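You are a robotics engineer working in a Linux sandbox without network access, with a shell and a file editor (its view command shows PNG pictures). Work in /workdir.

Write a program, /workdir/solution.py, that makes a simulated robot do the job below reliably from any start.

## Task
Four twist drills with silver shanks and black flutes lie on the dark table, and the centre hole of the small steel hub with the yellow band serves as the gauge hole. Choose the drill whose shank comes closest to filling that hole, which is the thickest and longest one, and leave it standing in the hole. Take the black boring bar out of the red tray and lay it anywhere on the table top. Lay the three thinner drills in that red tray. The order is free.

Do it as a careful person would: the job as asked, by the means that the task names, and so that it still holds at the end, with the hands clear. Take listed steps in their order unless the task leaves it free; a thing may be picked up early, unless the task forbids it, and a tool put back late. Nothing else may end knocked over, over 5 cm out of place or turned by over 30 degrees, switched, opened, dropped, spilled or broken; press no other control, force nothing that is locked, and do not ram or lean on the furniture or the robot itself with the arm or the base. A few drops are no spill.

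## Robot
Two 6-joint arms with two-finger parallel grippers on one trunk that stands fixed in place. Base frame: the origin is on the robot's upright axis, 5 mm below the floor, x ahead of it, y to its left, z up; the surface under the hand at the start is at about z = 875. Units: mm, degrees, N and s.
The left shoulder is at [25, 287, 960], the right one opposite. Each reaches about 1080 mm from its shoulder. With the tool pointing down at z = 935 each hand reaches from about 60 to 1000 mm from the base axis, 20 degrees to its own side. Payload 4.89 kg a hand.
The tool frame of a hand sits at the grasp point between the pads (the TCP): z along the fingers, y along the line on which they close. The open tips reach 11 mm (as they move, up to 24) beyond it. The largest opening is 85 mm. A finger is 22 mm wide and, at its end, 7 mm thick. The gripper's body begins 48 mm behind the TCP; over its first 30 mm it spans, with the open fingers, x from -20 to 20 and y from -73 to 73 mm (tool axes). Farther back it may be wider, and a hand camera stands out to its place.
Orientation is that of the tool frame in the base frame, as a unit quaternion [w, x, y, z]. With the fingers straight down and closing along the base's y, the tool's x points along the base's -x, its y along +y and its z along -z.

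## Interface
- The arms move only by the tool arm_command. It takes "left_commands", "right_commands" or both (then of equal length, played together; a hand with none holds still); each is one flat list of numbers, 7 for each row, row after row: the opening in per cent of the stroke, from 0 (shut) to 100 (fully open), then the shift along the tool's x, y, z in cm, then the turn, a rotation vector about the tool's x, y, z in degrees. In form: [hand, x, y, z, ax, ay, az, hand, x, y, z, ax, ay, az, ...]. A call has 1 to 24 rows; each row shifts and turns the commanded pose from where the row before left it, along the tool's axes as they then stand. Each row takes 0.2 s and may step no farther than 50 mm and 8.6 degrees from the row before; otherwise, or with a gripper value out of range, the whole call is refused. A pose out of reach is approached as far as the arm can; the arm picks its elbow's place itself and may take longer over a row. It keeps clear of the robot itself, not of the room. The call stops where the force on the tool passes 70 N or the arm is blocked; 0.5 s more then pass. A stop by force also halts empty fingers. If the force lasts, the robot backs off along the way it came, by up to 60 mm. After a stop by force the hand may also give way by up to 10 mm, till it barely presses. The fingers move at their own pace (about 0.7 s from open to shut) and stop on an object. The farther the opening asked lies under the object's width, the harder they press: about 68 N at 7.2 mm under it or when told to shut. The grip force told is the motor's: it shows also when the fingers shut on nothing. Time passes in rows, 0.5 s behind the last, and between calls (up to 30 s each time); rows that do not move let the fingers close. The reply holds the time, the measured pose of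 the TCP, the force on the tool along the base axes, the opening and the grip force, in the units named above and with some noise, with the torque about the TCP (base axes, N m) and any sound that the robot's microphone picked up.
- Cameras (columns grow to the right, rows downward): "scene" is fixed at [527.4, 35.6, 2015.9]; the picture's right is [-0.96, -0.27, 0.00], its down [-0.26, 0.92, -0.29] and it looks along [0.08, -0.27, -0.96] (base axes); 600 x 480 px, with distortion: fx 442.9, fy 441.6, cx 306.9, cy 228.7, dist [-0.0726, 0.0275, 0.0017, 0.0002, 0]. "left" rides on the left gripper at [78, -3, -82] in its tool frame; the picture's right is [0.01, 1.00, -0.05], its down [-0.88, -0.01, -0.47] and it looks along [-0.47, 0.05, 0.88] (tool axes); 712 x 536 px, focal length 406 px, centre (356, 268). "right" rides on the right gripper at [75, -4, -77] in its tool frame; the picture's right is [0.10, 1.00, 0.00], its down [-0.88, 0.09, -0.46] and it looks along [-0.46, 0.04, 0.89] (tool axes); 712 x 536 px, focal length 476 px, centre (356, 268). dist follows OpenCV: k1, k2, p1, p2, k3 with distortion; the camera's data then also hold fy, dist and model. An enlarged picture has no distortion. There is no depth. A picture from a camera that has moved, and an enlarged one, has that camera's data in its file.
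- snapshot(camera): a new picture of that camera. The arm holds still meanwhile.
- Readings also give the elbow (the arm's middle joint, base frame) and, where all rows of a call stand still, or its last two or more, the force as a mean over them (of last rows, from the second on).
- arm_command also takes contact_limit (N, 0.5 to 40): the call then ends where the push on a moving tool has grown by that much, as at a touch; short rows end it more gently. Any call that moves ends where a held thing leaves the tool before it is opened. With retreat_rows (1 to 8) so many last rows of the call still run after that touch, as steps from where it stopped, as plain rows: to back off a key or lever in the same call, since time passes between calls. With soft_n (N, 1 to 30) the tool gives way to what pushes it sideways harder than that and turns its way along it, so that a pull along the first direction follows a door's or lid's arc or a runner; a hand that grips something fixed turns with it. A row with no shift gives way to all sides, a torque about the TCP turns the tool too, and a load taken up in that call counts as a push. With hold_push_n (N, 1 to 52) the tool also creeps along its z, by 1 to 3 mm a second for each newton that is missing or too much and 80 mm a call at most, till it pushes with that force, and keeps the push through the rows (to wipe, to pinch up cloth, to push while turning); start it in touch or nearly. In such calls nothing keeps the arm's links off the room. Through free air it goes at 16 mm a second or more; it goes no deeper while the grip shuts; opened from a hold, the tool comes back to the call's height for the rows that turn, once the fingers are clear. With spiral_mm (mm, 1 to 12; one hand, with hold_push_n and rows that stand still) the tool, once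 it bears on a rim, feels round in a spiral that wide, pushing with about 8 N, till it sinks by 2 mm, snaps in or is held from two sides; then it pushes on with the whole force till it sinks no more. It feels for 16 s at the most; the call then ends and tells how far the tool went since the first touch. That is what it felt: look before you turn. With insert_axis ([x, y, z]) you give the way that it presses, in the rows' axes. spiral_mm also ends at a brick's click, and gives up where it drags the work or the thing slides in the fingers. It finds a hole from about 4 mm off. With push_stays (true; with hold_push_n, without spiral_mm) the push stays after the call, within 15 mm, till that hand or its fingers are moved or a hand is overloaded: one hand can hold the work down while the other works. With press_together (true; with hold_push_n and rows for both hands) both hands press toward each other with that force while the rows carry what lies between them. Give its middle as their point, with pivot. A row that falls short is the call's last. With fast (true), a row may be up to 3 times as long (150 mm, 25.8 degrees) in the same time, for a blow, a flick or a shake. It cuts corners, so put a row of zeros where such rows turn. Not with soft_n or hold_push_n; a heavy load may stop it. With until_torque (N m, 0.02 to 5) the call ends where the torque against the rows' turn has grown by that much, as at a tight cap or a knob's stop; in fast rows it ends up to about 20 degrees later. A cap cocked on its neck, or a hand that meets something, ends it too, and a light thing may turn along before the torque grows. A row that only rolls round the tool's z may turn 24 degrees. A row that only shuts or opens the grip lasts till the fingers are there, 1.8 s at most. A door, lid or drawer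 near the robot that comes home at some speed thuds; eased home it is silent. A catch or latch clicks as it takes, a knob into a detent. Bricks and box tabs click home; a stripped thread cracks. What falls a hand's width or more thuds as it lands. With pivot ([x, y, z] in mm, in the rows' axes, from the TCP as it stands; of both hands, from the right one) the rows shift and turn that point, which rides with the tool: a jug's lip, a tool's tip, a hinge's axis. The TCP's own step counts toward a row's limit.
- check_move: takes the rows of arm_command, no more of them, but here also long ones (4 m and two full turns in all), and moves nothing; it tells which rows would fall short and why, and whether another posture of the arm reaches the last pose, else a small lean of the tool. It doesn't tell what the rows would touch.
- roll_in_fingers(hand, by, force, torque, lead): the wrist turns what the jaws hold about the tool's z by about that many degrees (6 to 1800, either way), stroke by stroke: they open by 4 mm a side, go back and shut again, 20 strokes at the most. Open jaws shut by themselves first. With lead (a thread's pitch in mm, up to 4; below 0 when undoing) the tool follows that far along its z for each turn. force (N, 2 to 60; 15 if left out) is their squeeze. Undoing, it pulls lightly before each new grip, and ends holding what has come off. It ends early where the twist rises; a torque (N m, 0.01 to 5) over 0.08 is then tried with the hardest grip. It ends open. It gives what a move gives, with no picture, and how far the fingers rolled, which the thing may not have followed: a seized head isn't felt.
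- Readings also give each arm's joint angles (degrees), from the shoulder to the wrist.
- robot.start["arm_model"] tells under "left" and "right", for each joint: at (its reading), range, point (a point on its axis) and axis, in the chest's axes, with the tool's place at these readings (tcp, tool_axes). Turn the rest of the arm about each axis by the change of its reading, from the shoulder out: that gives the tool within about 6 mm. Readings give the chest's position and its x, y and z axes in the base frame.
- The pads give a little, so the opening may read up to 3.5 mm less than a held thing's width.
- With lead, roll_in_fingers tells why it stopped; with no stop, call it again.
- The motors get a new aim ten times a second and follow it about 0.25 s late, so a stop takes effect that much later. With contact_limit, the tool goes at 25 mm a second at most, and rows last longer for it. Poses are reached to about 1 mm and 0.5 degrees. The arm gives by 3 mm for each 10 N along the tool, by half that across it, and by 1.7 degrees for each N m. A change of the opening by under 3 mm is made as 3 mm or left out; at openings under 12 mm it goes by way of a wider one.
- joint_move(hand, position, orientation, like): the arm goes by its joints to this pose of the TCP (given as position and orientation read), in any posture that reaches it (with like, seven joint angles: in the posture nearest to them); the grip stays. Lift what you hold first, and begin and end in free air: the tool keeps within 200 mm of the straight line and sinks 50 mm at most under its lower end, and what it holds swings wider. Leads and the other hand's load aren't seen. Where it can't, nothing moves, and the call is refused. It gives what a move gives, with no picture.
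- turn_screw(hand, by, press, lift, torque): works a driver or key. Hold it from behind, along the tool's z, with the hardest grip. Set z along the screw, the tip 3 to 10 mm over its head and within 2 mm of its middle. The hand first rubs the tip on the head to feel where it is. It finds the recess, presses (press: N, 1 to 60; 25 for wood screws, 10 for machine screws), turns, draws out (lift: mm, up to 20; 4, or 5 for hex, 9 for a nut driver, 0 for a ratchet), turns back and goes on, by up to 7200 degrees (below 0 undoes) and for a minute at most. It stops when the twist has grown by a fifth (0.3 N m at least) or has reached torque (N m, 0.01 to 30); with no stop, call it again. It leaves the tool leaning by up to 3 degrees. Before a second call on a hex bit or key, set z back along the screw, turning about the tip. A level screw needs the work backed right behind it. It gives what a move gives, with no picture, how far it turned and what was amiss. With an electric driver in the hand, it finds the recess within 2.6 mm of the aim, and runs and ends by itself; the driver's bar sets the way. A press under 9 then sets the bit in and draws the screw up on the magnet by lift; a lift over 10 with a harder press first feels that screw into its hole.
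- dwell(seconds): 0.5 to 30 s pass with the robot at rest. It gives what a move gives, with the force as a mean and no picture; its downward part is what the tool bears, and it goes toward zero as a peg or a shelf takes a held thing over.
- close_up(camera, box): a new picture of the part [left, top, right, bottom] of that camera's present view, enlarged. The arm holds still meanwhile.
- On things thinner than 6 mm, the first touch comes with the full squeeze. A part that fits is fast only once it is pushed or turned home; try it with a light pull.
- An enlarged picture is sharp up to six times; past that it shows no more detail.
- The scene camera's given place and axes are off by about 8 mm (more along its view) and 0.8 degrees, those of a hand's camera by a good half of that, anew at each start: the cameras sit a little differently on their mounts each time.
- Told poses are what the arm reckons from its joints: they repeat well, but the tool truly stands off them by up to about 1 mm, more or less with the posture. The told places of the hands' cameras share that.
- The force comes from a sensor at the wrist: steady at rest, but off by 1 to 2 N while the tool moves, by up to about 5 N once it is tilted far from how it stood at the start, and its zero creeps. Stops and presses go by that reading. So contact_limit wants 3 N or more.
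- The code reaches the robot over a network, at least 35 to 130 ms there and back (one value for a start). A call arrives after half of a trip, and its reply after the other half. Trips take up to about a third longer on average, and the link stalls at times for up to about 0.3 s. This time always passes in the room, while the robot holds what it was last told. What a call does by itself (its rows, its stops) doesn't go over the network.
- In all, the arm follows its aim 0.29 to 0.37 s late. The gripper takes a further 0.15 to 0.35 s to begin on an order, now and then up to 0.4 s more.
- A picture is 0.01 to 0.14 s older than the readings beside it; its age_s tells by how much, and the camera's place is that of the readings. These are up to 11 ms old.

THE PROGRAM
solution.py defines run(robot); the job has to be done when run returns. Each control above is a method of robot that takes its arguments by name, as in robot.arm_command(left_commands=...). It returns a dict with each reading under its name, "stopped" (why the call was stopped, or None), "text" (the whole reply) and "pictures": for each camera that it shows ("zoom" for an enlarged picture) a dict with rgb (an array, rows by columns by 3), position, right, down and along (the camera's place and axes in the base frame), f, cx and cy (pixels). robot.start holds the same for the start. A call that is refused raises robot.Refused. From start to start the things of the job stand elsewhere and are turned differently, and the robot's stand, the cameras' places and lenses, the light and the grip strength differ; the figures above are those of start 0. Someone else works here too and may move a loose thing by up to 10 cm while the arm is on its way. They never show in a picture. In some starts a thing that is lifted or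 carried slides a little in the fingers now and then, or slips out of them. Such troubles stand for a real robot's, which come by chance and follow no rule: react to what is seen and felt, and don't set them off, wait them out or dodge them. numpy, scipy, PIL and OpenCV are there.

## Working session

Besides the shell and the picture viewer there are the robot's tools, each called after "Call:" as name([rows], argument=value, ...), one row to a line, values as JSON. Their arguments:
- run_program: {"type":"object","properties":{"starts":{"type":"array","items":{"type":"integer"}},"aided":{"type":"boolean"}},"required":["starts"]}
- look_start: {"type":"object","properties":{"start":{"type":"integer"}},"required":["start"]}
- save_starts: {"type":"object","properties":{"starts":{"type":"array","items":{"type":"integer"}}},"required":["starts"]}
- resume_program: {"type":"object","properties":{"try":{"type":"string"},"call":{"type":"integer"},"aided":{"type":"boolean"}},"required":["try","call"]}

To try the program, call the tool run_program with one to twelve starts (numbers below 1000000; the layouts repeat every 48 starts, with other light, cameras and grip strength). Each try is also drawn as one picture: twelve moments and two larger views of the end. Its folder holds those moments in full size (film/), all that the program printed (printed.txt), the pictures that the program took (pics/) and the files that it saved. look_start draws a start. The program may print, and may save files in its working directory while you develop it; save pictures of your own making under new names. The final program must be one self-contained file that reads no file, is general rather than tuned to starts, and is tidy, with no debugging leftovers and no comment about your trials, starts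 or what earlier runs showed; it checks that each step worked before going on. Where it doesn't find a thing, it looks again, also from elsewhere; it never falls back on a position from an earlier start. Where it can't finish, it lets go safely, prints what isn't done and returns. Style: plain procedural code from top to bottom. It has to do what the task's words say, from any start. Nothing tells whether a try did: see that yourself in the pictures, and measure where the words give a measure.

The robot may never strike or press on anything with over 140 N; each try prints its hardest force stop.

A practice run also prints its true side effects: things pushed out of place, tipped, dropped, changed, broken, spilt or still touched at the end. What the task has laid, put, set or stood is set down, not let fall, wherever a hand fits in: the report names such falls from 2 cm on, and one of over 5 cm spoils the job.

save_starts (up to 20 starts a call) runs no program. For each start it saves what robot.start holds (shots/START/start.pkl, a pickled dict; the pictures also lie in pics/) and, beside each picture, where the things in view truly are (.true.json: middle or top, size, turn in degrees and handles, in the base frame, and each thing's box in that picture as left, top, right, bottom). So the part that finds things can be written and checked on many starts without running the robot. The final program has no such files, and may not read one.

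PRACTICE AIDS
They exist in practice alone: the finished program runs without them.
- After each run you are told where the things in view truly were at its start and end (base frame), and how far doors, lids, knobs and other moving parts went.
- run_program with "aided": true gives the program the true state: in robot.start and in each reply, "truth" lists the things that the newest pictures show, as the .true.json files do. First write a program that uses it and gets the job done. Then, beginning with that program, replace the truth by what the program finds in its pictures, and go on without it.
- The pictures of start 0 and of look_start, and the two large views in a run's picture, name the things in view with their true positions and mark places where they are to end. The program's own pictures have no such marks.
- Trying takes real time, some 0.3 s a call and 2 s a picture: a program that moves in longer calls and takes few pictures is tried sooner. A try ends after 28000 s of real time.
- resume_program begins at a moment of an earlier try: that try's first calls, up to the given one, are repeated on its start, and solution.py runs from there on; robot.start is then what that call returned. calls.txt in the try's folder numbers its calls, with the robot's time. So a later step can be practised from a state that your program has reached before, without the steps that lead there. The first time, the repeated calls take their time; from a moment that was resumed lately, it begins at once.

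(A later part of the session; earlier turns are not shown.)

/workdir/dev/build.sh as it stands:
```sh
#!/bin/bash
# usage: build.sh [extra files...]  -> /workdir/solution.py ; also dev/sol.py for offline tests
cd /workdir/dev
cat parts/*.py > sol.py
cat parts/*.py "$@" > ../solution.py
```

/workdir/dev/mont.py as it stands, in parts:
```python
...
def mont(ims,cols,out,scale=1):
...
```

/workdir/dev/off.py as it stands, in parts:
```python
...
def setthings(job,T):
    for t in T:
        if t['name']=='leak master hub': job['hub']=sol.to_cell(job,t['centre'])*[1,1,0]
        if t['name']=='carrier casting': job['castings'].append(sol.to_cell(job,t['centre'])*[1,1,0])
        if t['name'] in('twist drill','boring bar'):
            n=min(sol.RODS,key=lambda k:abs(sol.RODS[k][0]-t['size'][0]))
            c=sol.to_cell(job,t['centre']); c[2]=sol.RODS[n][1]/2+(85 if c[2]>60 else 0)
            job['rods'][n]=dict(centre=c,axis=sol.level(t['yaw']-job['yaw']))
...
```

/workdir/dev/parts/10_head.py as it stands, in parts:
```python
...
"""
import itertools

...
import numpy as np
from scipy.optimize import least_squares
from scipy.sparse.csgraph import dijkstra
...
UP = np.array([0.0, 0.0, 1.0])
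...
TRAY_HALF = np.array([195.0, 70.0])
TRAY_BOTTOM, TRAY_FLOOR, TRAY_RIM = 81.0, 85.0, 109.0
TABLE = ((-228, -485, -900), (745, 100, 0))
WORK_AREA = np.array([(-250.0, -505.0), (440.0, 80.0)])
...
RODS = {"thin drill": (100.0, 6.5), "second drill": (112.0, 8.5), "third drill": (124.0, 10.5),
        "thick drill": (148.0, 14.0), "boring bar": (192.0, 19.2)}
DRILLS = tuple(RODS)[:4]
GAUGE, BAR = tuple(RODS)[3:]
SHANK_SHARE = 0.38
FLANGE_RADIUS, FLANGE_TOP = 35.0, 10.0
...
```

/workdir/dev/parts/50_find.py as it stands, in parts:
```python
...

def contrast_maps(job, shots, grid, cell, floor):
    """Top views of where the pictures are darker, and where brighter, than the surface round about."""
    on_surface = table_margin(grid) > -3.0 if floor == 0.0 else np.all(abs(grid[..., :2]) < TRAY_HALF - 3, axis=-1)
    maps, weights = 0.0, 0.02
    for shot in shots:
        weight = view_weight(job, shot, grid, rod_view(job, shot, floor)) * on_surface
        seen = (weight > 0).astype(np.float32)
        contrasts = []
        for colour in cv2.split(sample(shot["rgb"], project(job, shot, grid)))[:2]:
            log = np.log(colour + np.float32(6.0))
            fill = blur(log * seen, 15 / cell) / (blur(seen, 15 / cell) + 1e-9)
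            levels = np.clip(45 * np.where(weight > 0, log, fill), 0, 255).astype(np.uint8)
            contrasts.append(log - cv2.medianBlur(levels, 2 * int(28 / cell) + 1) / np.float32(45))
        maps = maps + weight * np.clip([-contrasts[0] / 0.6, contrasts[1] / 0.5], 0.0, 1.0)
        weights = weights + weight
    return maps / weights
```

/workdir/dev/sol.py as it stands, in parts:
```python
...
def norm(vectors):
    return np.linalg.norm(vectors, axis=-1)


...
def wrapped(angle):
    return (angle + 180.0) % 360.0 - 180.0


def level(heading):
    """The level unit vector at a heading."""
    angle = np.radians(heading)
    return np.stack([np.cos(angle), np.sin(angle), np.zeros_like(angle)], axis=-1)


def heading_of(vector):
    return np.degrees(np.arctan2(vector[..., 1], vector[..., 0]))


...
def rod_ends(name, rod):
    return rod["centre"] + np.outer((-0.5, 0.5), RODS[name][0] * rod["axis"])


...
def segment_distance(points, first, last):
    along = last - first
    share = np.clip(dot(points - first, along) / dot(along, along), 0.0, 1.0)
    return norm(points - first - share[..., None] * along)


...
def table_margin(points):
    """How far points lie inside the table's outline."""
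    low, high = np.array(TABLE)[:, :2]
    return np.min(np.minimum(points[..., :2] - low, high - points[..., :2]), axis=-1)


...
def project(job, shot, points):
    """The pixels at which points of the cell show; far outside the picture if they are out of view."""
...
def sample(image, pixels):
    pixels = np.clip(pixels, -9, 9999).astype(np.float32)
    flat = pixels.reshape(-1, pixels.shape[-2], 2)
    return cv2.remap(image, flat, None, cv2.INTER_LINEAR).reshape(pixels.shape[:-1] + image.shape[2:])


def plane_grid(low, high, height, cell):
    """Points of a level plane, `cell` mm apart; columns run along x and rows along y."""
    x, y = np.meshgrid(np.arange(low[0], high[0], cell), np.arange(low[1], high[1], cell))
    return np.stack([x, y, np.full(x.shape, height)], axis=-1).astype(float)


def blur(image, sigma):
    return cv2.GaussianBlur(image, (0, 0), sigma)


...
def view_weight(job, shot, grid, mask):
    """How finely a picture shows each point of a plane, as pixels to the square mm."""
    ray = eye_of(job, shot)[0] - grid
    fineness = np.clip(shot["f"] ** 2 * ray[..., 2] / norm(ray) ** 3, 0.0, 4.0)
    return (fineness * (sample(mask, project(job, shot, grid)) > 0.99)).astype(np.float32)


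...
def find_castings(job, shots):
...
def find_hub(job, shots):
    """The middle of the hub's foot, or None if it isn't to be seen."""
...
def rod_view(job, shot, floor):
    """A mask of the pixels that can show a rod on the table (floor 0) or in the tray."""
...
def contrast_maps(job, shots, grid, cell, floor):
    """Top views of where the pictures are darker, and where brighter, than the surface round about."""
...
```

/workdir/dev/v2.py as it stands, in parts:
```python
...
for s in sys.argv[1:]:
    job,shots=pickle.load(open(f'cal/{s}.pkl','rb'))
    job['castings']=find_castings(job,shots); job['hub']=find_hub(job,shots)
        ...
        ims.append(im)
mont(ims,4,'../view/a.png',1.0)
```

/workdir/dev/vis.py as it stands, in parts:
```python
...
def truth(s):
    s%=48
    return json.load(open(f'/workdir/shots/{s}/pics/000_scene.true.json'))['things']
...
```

View /workdir/view/a.png

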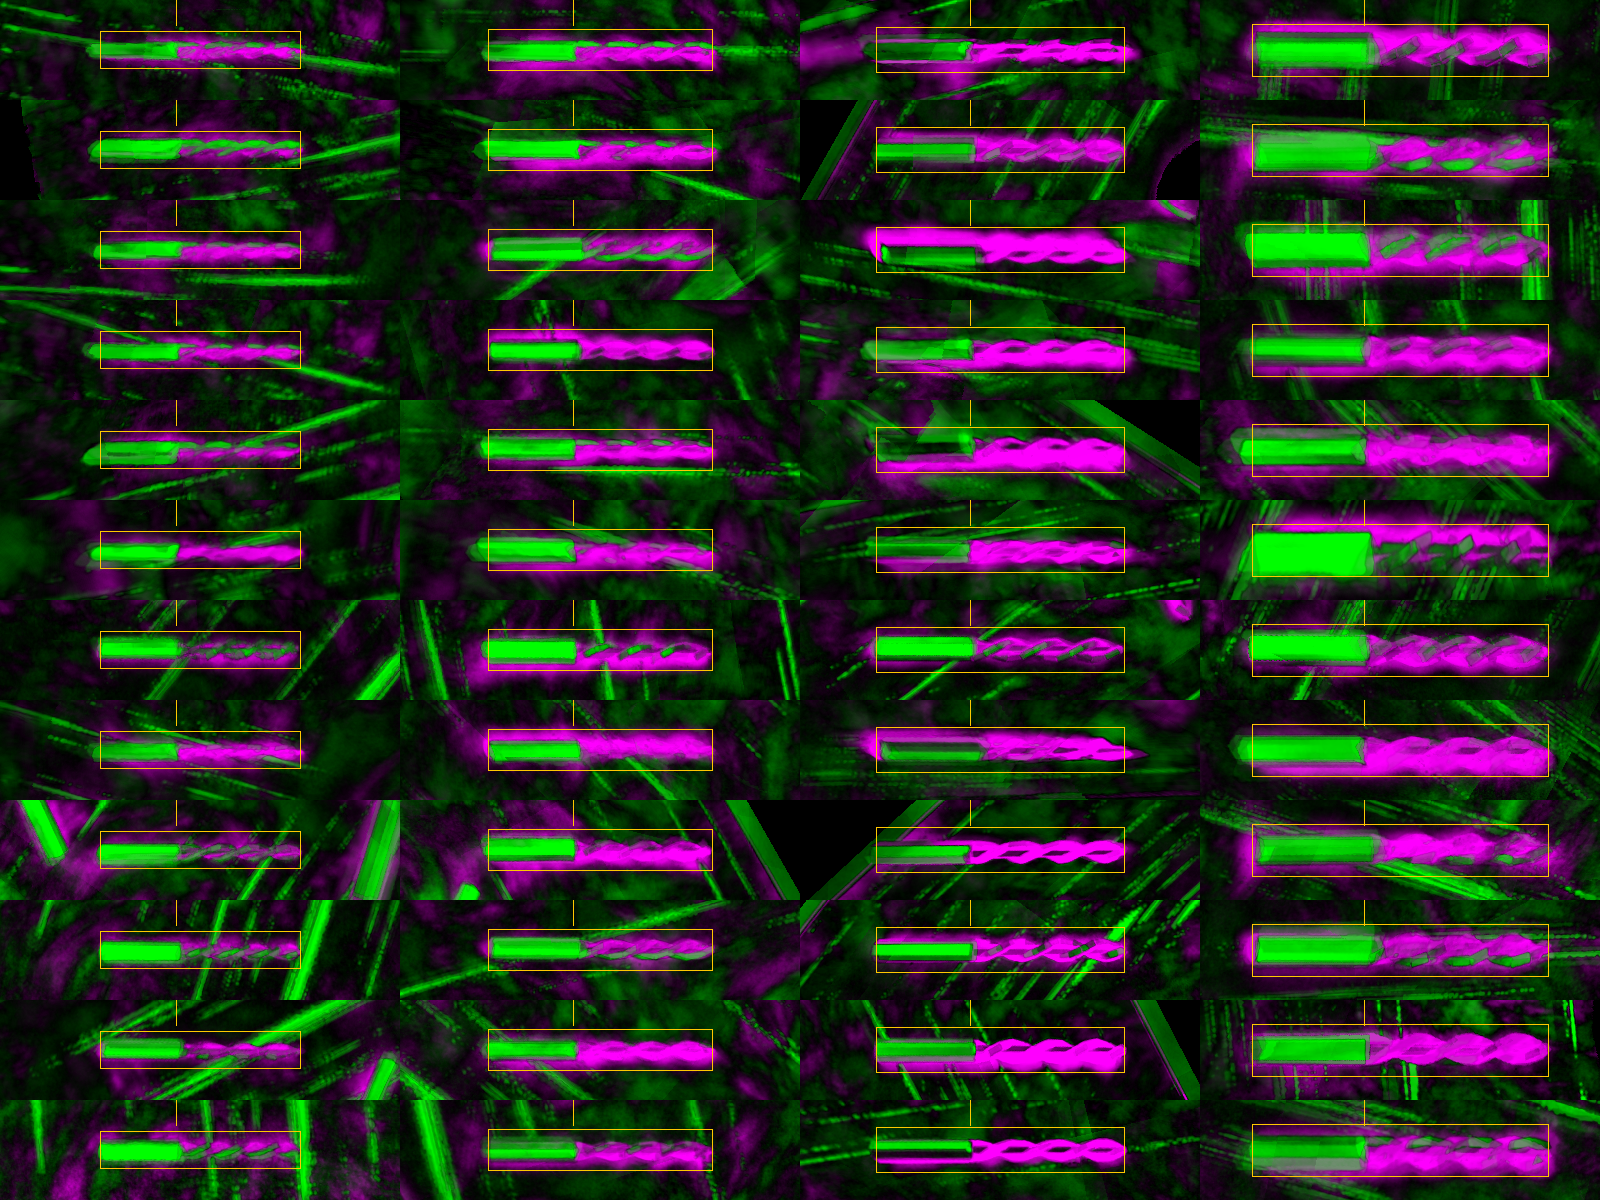

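```bash
cd /workdir/dev; cat >> parts/50_find.py <<'EOF'
def rod_kernels(name, heading, cell):
    """Weights that answer to a rod's black part and to its silver part, each against what lies round it."""
    length, thickness = RODS[name]
    reach = cell * ((length / 2 + 16) // cell)
    near = plane_grid((-reach, -reach), (reach + 0.1, reach + 0.1), 0.0, cell).astype(np.float32)
    along, aside = near @ level(heading) + length / 2, abs(near @ level(heading + 90.0)) - thickness / 2
    joint = SILVER_SHARE[name == BAR] * length

    def patch(first, last, inner=-99.0, outer=0.0):
        depth = np.minimum(np.minimum(along - first, last - along), np.minimum(aside - inner, outer - aside))
        cover = np.clip(depth / cell + 0.5, 0.0, 1.0)
        return cover / cover.sum()

    black = (0.75 * patch(joint, length) + 0.25 * patch(length - 12, length - 1)
             - 0.75 * patch(joint, length, 5, 12) - 0.25 * patch(length + 3, length + 14))
    silver = (0.7 * patch(0, joint, outer=-0.5) + 0.15 * patch(0, 8) + 0.15 * patch(joint - 8, joint)
              - 0.5 * patch(0, joint, 1.5, 5) - 0.25 * patch(-12, -3) - 0.25 * patch(joint + 1, joint + 10))
    return black, silver


def rod_scores(maps, name, headings, cell):
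    """For each point of a top view, how well a rod fits there at best, and at which heading."""
    scores = []
    for heading in headings:
        black, silver = (cv2.filter2D(image, -1, kernel, borderType=cv2.BORDER_CONSTANT)
                         for image, kernel in zip((maps[0], maps[1] - 0.5 * maps[0]), rod_kernels(name, heading, cell)))
        scores.append(np.sqrt(np.maximum(black, 0.0) * np.maximum(silver + 0.25 * black, 0.0)))
    return np.max(scores, axis=0), headings[np.argmax(scores, axis=0)]


def fit_rod(job, shots, name, centre, heading, floor):
    """The rod that fits best near a rough place and heading, and its score."""
    length, thickness = RODS[name]
    reach = abs(level(heading)) * length / 2 + 45.0
    grid = plane_grid(centre - reach, centre + reach, floor + thickness / 2, 1.0)
    maps = contrast_maps(job, shots, grid, 1.0, floor)
    for turns in (np.arange(-6.0, 7.0, 3.0), np.arange(-1.5, 2.0, 0.75)):
        score, headings = rod_scores(maps, name, heading + turns, 1.0)
        best = np.unravel_index(np.argmax(score * (norm((grid - centre)[..., :2]) < 25)), score.shape)
        heading = headings[best]
    return {"centre": grid[best], "axis": level(heading), "score": score[best]}


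def find_rods(job, shots, names, area, floor=0.0):
    """Those of the named rods that show within an area (low corner, high corner), by name."""
    grid = plane_grid(*area, floor + np.mean([RODS[name][1] for name in names]) / 2, 2.0)
    maps = contrast_maps(job, shots, grid, 2.0, floor)
    scores, headings = np.swapaxes([rod_scores(maps, name, np.arange(0.0, 360.0, 5.0), 2.0) for name in names], 0, 1)
    fits = []
    while len(fits) < len(names) + 2 and scores.max() > 0.1:
        best = np.unravel_index(scores.argmax(), scores.shape)
        fits.append([fit_rod(job, shots, name, grid[best[1:]], headings[best], floor) for name in names])
        scores[:, segment_distance(grid, *rod_ends(names[best[0]], fits[-1][best[0]])) < 14.0] = 0.0
    job["dbg"] = fits  #DEV
    table = np.array([[rod["score"] for rod in rods] for rods in fits]).reshape(-1, len(names))
    return {names[n]: fits[k][n] for k, n in zip(*linear_sum_assignment(table, maximize=True)) if table[k, n] > 0.3}


EOF
sed -i 's/^SHANK_SHARE = 0.38/SILVER_SHARE = (0.385, 0.2)  # of a drill and of the bar; a rod'"'"'s axis points from silver to black/; s/from scipy.optimize import least_squares/from scipy.optimize import least_squares, linear_sum_assignment/' parts/10_head.py
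./build.sh collect1.py
cat > t_rod.py <<'EOF'
from off import *
from sol import *
import glob
for f in sorted(glob.glob('cal/*.pkl')):
    s=int(f[4:-4]); job,shots=pickle.load(open(f,'rb')); ref=dict(job,castings=[],rods={},hub=None); setthings(ref,truth(s))
    job['castings']=find_castings(job,shots); job['hub']=find_hub(job,shots)
    t=time.time(); R=find_rods(job,shots,DRILLS,WORK_AREA); t1=time.time()
    sc=np.array([[r['score'] for r in x] for x in job['dbg']])
    R.update(find_rods(job,shots,(BAR,),(-TRAY_HALF,TRAY_HALF),TRAY_FLOOR)); sb=[round(float(x[0]['score']),2) for x in job['dbg']]
    o=''
    for n,r in R.items():
        q=ref['rods'].get(n)
        if q: d=r['centre']-q['centre']; o+=f" {n[:4]} {r['score']:.2f}({d@q['axis']:.0f},{d@np.cross(UP,q['axis']):.1f},{wrapped(heading_of(r['axis'])-heading_of(q['axis'])):.0f})"
    print(s,o,'own',sc[:4].argmax(1),'rest',sc[4:].max(1),sb[1:],round(t1-t,1))
EOF
python3 t_rod.py
```

```text
109  seco 0.89(1,-0.8,-2) thir 0.77(3,-0.4,-1) thin 0.79(0,0.6,1) thic 0.85(-2,0.9,2) bori 0.58(4,-5.5,-174) own [0 1 0 3] rest [0.32 0.36] [0.31, 0.17] 6.3
12  thir 0.75(2,1.8,-1) thin 0.78(0,0.2,1) thic 0.66(-1,0.7,1) seco 0.59(3,-1.1,-2) bori 0.59(3,-5.4,-175) own [1 0 3 1] rest [0.54 0.34] [0.41, 0.28] 6.5
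13  seco 0.94(2,-0.6,-1) thin 0.81(-0,1.4,0) thic 0.86(-2,1.5,2) thir 0.68(5,0.2,-1) bori 0.31(3,-10.2,-171) own [0 0 3 1] rest [0.54 0.3 ] [0.31, 0.31] 5.9
139  thir 0.83(1,0.4,-1) seco 0.74(-0,2.2,2) thic 0.61(3,0.5,1) thin 0.42(265,-120.8,-176) bori 0.69(4,-0.7,-178) own [2 1 3 2] rest [0.38 0.42] [0.47, 0.47] 6.1
14  seco 0.94(1,-0.6,-1) thir 0.84(-0,0.8,2) thic 0.82(-0,0.7,1) thin 0.77(-0,1.2,0) bori 0.59(4,-2.4,-178) own [0 2 3 0] rest [0.54 0.32] [0.35, 0.35] 6.1
18  seco 0.84(-1,0.1,1) thic 0.82(-1,1.0,1) thir 0.68(1,0.0,2) thin 0.57(-0,1.3,1) bori 0.56(1,-4.2,-176) own [1 3 2 0] rest [0.36 0.31] [0.4, 0.24] 6.2
22  seco 0.97(-1,1.0,3) thir 0.73(-2,0.7,-1) thic 0.67(5,-1.0,0) thin 0.58(0,1.1,-1) bori 0.56(4,-5.3,-175) own [1 2 3 0] rest [0.46 0.35] [0.34, 0.22] 6.2
27  thir 0.75(0,0.7,-0) seco 0.67(2,-1.4,-0) thic 0.66(3,0.2,0) thin 0.63(1,-0.5,-1) bori 0.58(4,-6.1,-174) own [1 0 3 0] rest [0.35 0.26] [0.36, 0.27] 6.3
29  seco 0.96(0,0.5,1) thir 0.85(1,1.4,3) thic 0.80(1,-0.1,0) thin 0.66(1,-0.2,-0) bori 0.53(2,-3.4,-177) own [1 2 3 0] rest [0.37 0.57] [0.39, 0.23] 6.3
3  seco 0.82(-1,2.4,3) thic 0.79(0,0.1,2) thir 0.72(-0,-1.1,1) thin 0.53(-0,1.5,4) bori 0.51(4,-11.2,-170) own [1 3 1 0] rest [0.43 0.39] [0.51, 0.51] 6.1
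33  seco 0.83(0,1.7,1) thic 0.81(2,-1.6,-2) thin 0.72(-1,0.3,1) thir 0.69(-1,0.3,1) bori 0.48(5,-11.5,-171) own [1 3 0 2] rest [0.57 0.48] [0.48, 0.48] 6.0
42  thin 0.89(-1,1.0,0) seco 0.82(-0,1.2,2) thir 0.73(-2,-0.2,2) thic 0.62(0,-4.4,-3) bori 0.61(4,-4.3,-175) own [0 1 2 3] rest [0.48 0.37] [0.34, 0.31] 5.5
43  seco 0.81(1,0.9,3) thir 0.77(0,-0.4,-1) thic 0.65(3,2.0,-0) thin 0.48(-0,-0.1,2) bori 0.58(2,-7.2,-174) own [1 2 3 0] rest [0.38 0.4 ] [0.38, 0.38] 6.6
46  seco 0.76(-0,1.5,3) thir 0.73(-0,-1.6,3) thic 0.68(-0,3.1,2) thin 0.60(0,-1.4,-2) bori 0.53(4,-5.7,-174) own [0 2 3 0] rest [0.43 0.4 ] [0.35, 0.28] 7.3
```

```bash
cd /workdir/dev; cat > v4.py <<'EOF'
from off import *
from sol import *
import sys
ims=[]
for s in sys.argv[1:]:
    job,shots=pickle.load(open(f'cal/{s}.pkl','rb'))
    job['castings']=find_castings(job,shots); job['hub']=find_hub(job,shots)
    R=find_rods(job,shots,DRILLS,WORK_AREA)
    g=plane_grid(*WORK_AREA,5.,1.); m=contrast_maps(job,shots,g,1.,0.)
    im=(np.dstack([m[0],m[1],m[0]])*255).astype(np.uint8).copy()
    for x in job['dbg']:
        k=np.argmax([r['score'] for r in x]); e=(rod_ends(DRILLS[k],x[k])[:,:2]-WORK_AREA[0]).astype(int)
        cv2.circle(im,tuple(e[0].tolist()),6,(0,255,255),1); cv2.circle(im,tuple(e[1].tolist()),3,(255,255,0),1); cv2.putText(im,f"{k}:{x[k]['score']:.2f}",tuple((e[0]+8).tolist()),0,0.45,(0,255,255))
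    g=plane_grid(-TRAY_HALF,TRAY_HALF,95.,1.); m=contrast_maps(job,shots,g,1.,85.)
    ims.append(np.vstack([im,np.pad((np.dstack([m[0],m[1],m[0]])*255).astype(np.uint8),((0,0),(0,300),(0,0)))]))
mont(ims,3,'../view/a.png',.95)
EOF
python3 v4.py 139 33 29 14 13 3
```

```text
(no output)
```

View /workdir/view/a.png

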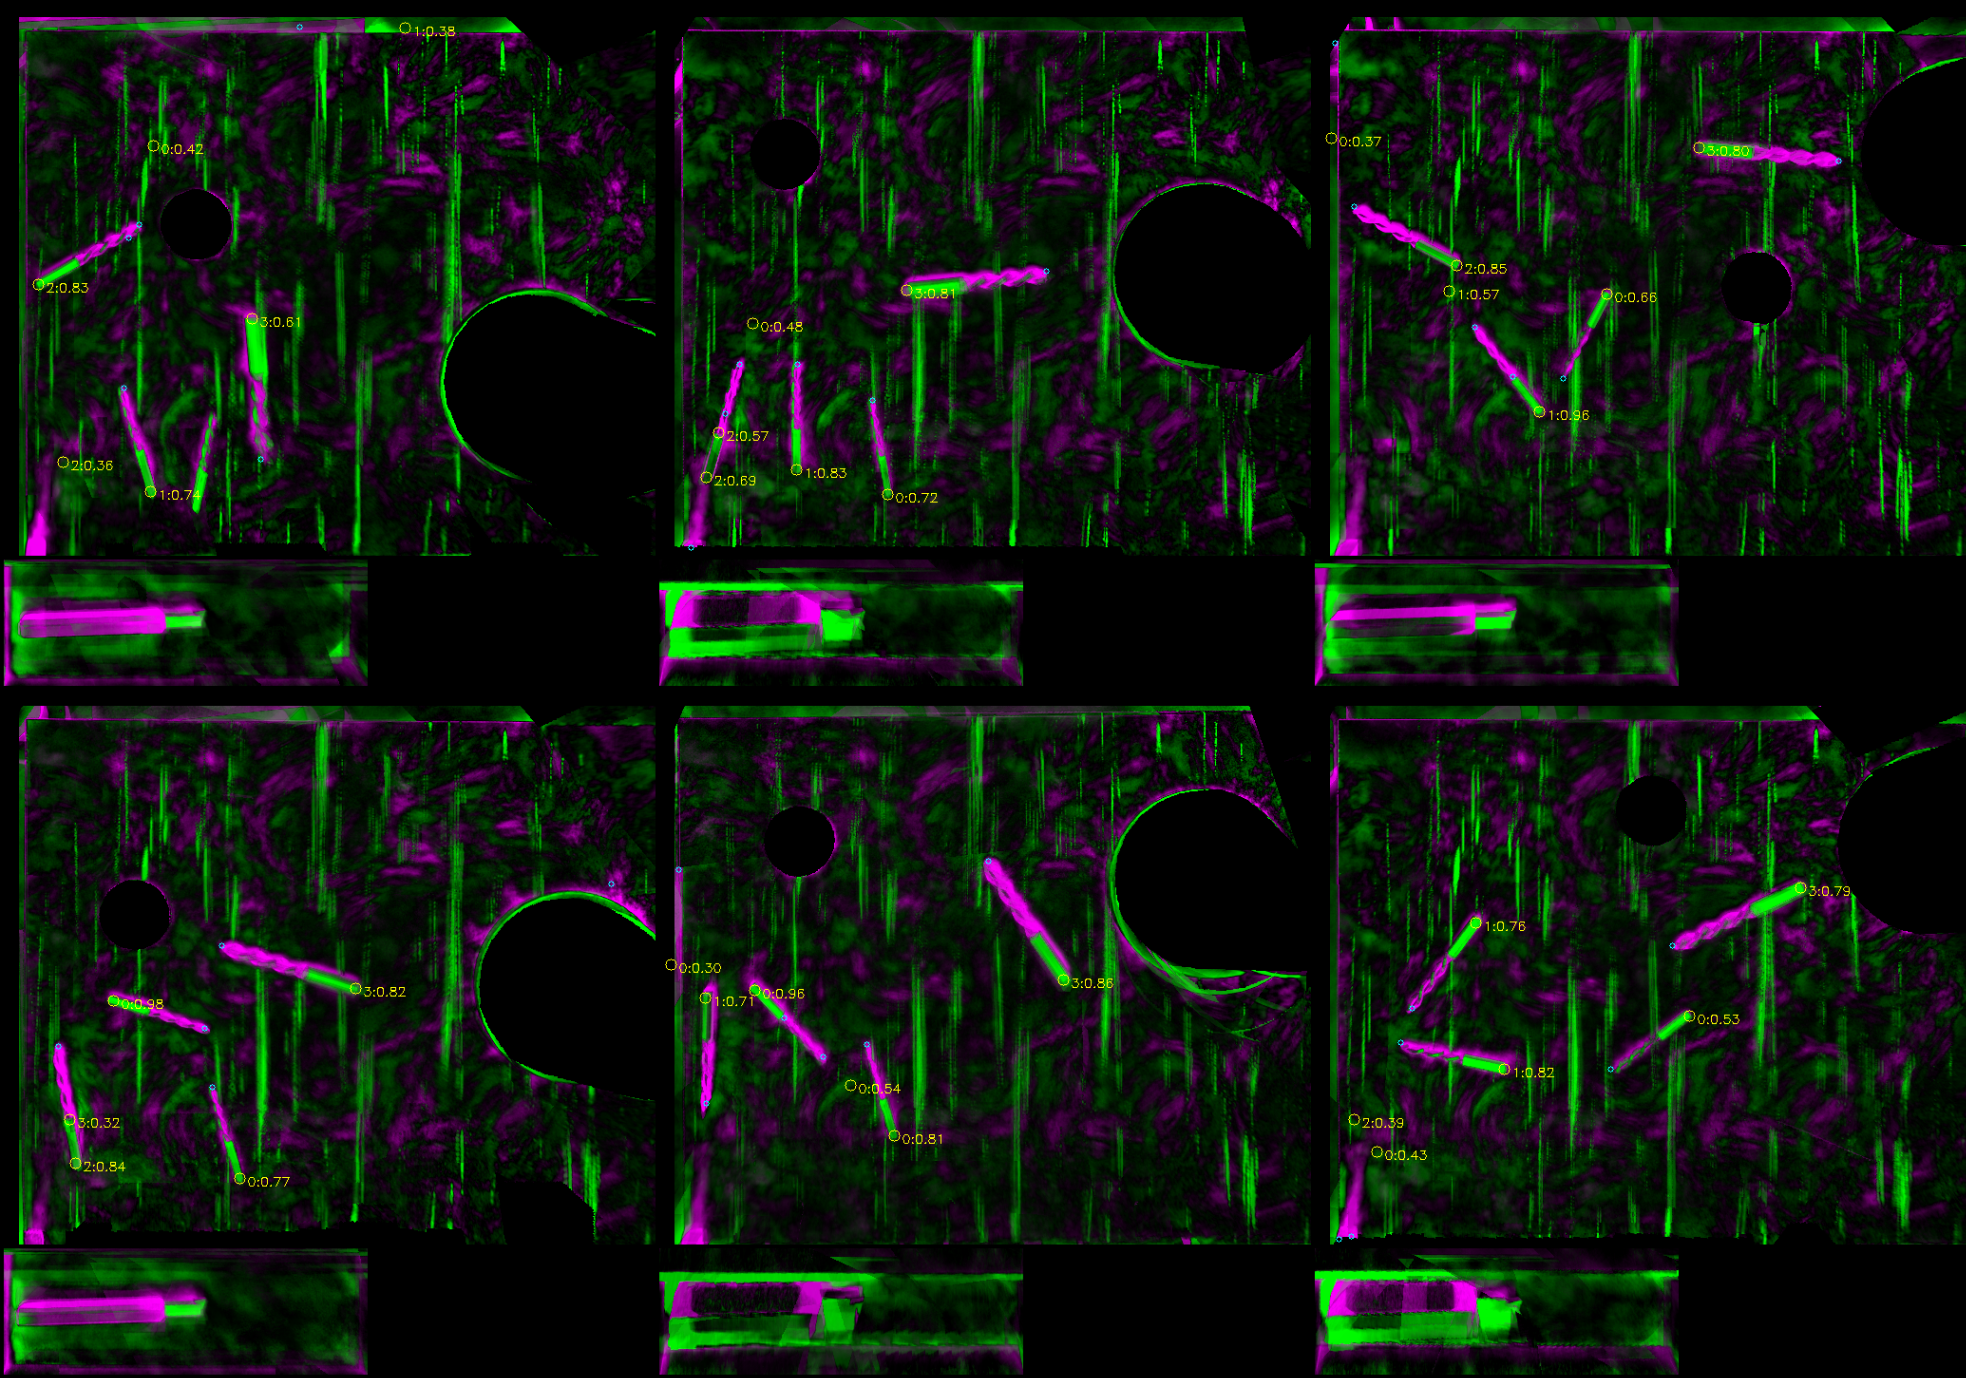

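```bash
cd /workdir/dev; cat > v5.py <<'EOF'
from off import *
from sol import *
import sys
ims=[]
def cm(job,shots,grid,cell,floor):
    on=table_margin(grid)>8
    maps,weights=0.,0.02
    for shot in shots:
        weight=view_weight(job,shot,grid,rod_view(job,shot,floor))*on
        lg=blur(np.log(shot['rgb']+np.float32(10)),0.7)
        px=project(job,shot,grid)
        top=sample(lg,px)
        dy,dx=np.gradient(top.mean(2)); e=dx*dx+dy*dy+0.1**2
        xx,xy,yy=(blur(a/e,2.) for a in (dx*dx,dx*dy,dy*dy))
        lam=(xx+yy)/2-np.sqrt(((xx-yy)/2)**2+xy**2)
        seen=(weight>0).astype(np.float32)
        ch=top[...,0]-top[...,1]; ch=ch-blur(ch*seen,12)/(blur(seen,12)+1e-6)
        weight=cv2.erode(weight,np.ones((5,5),np.uint8))
        maps=maps+weight*np.array([lam*5,blur(dy*dy/e,1.5)*2,np.clip(-ch/.15,0,1)]); weights=weights+weight
    return maps/weights
for s in sys.argv[1:]:
    job,shots=pickle.load(open(f'cal/{s}.pkl','rb'))
    job['castings']=find_castings(job,shots); job['hub']=find_hub(job,shots)
    g=plane_grid(WORK_AREA[0],(300,60),5.,1.); m=cm(job,shots,g,1.,0.)
    ims+=list(np.clip(m*255,0,255).astype(np.uint8))
mont(ims,3,'../view/a.png',.95)
EOF
python3 v5.py 139 18 3
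```

```text
(no output)
```

View /workdir/view/a.png

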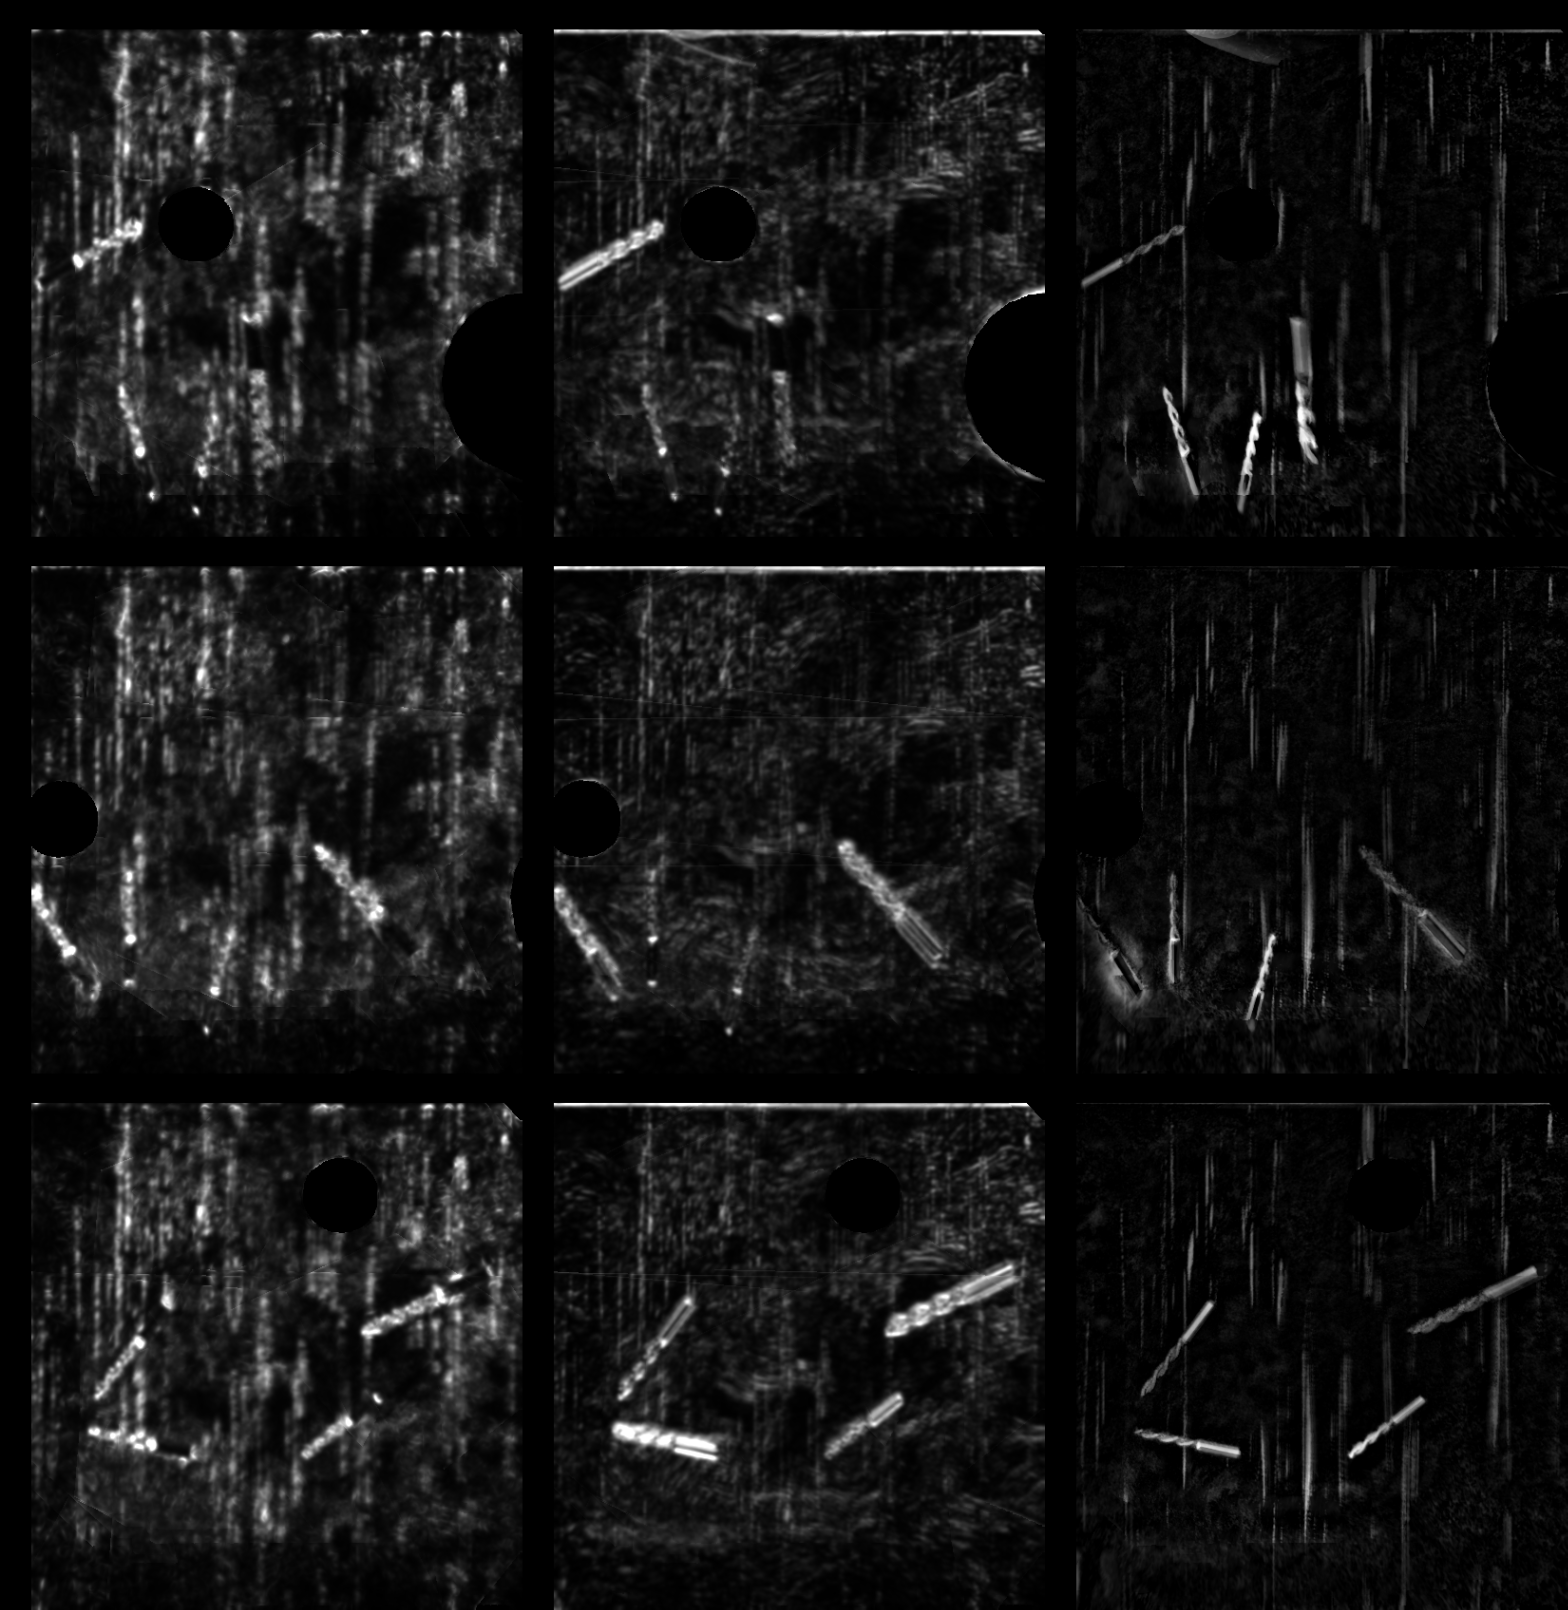

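```bash
cd /workdir/dev; python3 - <<'EOF'
p='parts/50_find.py'; s=open(p).read()
a=s.index("def contrast_maps"); b=s.index("def rod_kernels")
s=s[:a]+'''def off_median(values, seen, span, cell):
    """How far the values of a top view, which range over a span, lie off their median round about."""
    fill = blur(values * seen, 15 / cell) / (blur(seen, 15 / cell) + 1e-9)
    levels = np.interp(np.where(seen > 0, values, fill), span, (0.5, 255.5)).astype(np.uint8)
    return values - np.interp(cv2.medianBlur(levels, 2 * int(30 / cell) + 1), (0, 255), span)


def contrast_maps(job, shots, grid, cell, floor):
    """Top views of where the pictures are blacker (darker or less red) and brighter than round about."""
    if floor == 0.0:
        on_surface = (table_margin(grid) > 0.0) & (grid[..., 1] < 60.0)
    else:
        on_surface = np.all(abs(grid[..., :2]) < TRAY_HALF - 3, axis=-1)
    maps, weights = np.zeros((2,) + grid.shape[:2]), 0.02
    for shot in shots:
        weight = view_weight(job, shot, grid, rod_view(job, shot, floor)) * on_surface
        if weight.any():
            seen = (weight > 0).astype(np.float32)
            log = blur(np.log(shot["rgb"] + np.float32(7.0)), 0.7)
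            red, green, _ = cv2.split(sample(log, project(job, shot, grid)))
            lighter, redder = off_median(green, seen, (1.9, 5.6), cell), off_median(red - green, seen, (-0.4, 1.6), cell)
            maps += weight * np.clip([-lighter / 0.65 - redder / 0.14, lighter / 0.5], 0.0, 1.0)
            weights = weights + weight
    return (maps / weights).astype(np.float32)


'''+s[b:]
a=s.index("def find_rods")
s=s[:a]+'''def find_rods(job, shots, names, area, floor=0.0):
    """Those of the named rods that show within an area (low corner, high corner), by name."""
    grid = plane_grid(*area, floor + np.mean([RODS[name][1] for name in names]) / 2, 2.0)
    maps = contrast_maps(job, shots, grid, 2.0, floor)
    fits = []
    for _ in range(len(names) + 1):
        scores, headings = np.swapaxes([rod_scores(maps, name, np.arange(0.0, 360.0, 6.0), 2.0) for name in names], 0, 1)
        best = np.unravel_index(scores.argmax(), scores.shape)
        if scores[best] < 0.1:
            break
        fits.append([fit_rod(job, shots, name, grid[best[1:]], headings[best], floor) for name in names])
        name, rod = max(zip(names, fits[-1]), key=lambda fit: fit[1]["score"])
        maps[:, segment_distance(grid, *rod_ends(name, rod)) < RODS[name][1] / 2 + 8.0] = 0.0
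    job["dbg"] = fits  #DEV
    table = np.array([[rod["score"] for rod in rods] for rods in fits]).reshape(-1, len(names))
    return {names[n]: fits[k][n] for k, n in zip(*linear_sum_assignment(table, maximize=True)) if table[k, n] > 0.3}


'''
s=s.replace("def rod_kernels","@functools.lru_cache(maxsize=400)\ndef rod_kernels")
open(p,'w').write(s)
p='parts/10_head.py'; s=open(p).read()
s=s.replace("import itertools","import functools\nimport itertools").replace("TABLE = ((-228, -485, -900)","TABLE = ((-222, -474, -900)")
open(p,'w').write(s)
EOF
./build.sh collect1.py; python3 t_rod.py
```

```text
109  seco 0.99(1,-0.7,-2) thir 0.80(3,-0.4,-1) thic 0.89(-2,1.0,1) thin 0.88(-0,-0.1,1) bori 0.43(1,1.7,-178) own [1 1 3 0] rest [0.3] [0.27] 12.8
12  thir 0.76(2,1.6,-1) thin 0.91(0,0.2,-0) seco 0.77(3,0.1,0) thic 0.85(-0,0.3,1) bori 0.57(0,3.8,-177) own [1 0 0 3] rest [0.49] [0.23] 12.2
13  seco 1.00(2,-0.5,-1) thin 0.89(-1,0.7,-1) thic 0.91(-2,1.5,2) thir 0.70(5,0.2,-1) bori 0.41(-4,16.5,-180) own [0 0 3 1] rest [0.25] [0.36] 12.2
139  thin 0.95(-0,1.2,-1) thir 0.90(1,0.4,-1) seco 0.90(-1,1.2,0) thic 0.84(3,-0.2,1) bori 0.60(3,4.2,-179) own [0 2 1 3] rest [0.17] [0.23] 13.1
14  seco 0.99(1,-0.4,-1) thin 0.93(-1,0.5,-1) thic 0.84(-2,0.6,1) thir 0.84(-0,0.6,1) bori 0.60(1,2.5,-179) own [0 0 3 2] rest [0.46] [0.2] 12.8
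18  seco 0.90(-1,-0.9,0) thic 0.85(-1,0.5,1) thin 0.84(-1,0.0,-1) thir 0.69(1,0.0,2) bori 0.60(-1,3.7,-178) own [1 3 0 2] rest [0.25] [0.25] 13.5
22  seco 1.01(-0,0.6,2) thin 0.82(-0,1.1,-0) thir 0.78(-2,1.3,-1) thic 0.80(5,-0.4,1) bori 0.52(0,4.5,-178) own [1 0 0 3] rest [0.33] [0.17] 13.9
27  thin 0.93(1,0.2,-1) seco 0.83(2,-0.5,0) thir 0.82(1,0.5,-0) thic 0.76(3,0.2,0) bori 0.56(-1,5.1,-179) own [0 0 1 3] rest [0.21] [0.23] 15.1
29  seco 0.98(0,-0.4,1) thir 0.88(1,0.5,2) thic 0.85(0,-0.3,1) thin 0.83(3,0.1,0) bori 0.59(-0,4.5,-178) own [1 2 3 0] rest [0.29] [0.26] 13.9
3  seco 0.98(-0,1.4,2) thic 0.89(-0,-0.3,2) thin 0.88(-0,-0.4,1) thir 0.83(-1,-1.0,1) bori 0.52(1,17.0,-4) own [1 3 0 1] rest [0.23] [0.28] 13.3
33  seco 0.96(0,0.7,0) thic 0.89(2,-0.4,-1) thin 0.88(-1,-0.5,-0) thir 0.71(-1,0.2,-0) bori 0.52(2,16.8,-6) own [1 3 0 2] rest [0.25] [0.28] 13.3
42  seco 0.95(-2,0.7,1) thin 0.99(-2,1.4,-0) thic 0.85(1,-1.8,-1) thir 0.79(-2,0.0,2) bori 0.38(6,-11.8,14) own [1 0 3 2] rest [0.33] [0.23] 11.5
43  thin 0.93(0,-1.6,-1) seco 0.95(0,-0.1,1) thir 0.83(-0,0.5,-1) thic 0.82(3,2.3,0) bori 0.57(1,10.1,177) own [0 1 2 3] rest [0.25] [0.3] 12.4
46  seco 0.82(-0,1.3,2) thir 0.75(-1,-1.6,3) thic 0.75(-0,2.8,2) thin 0.71(0,-0.4,-2) bori 0.52(1,4.6,-178) own [0 2 3 0] rest [0.27] [0.25] 12.8
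```

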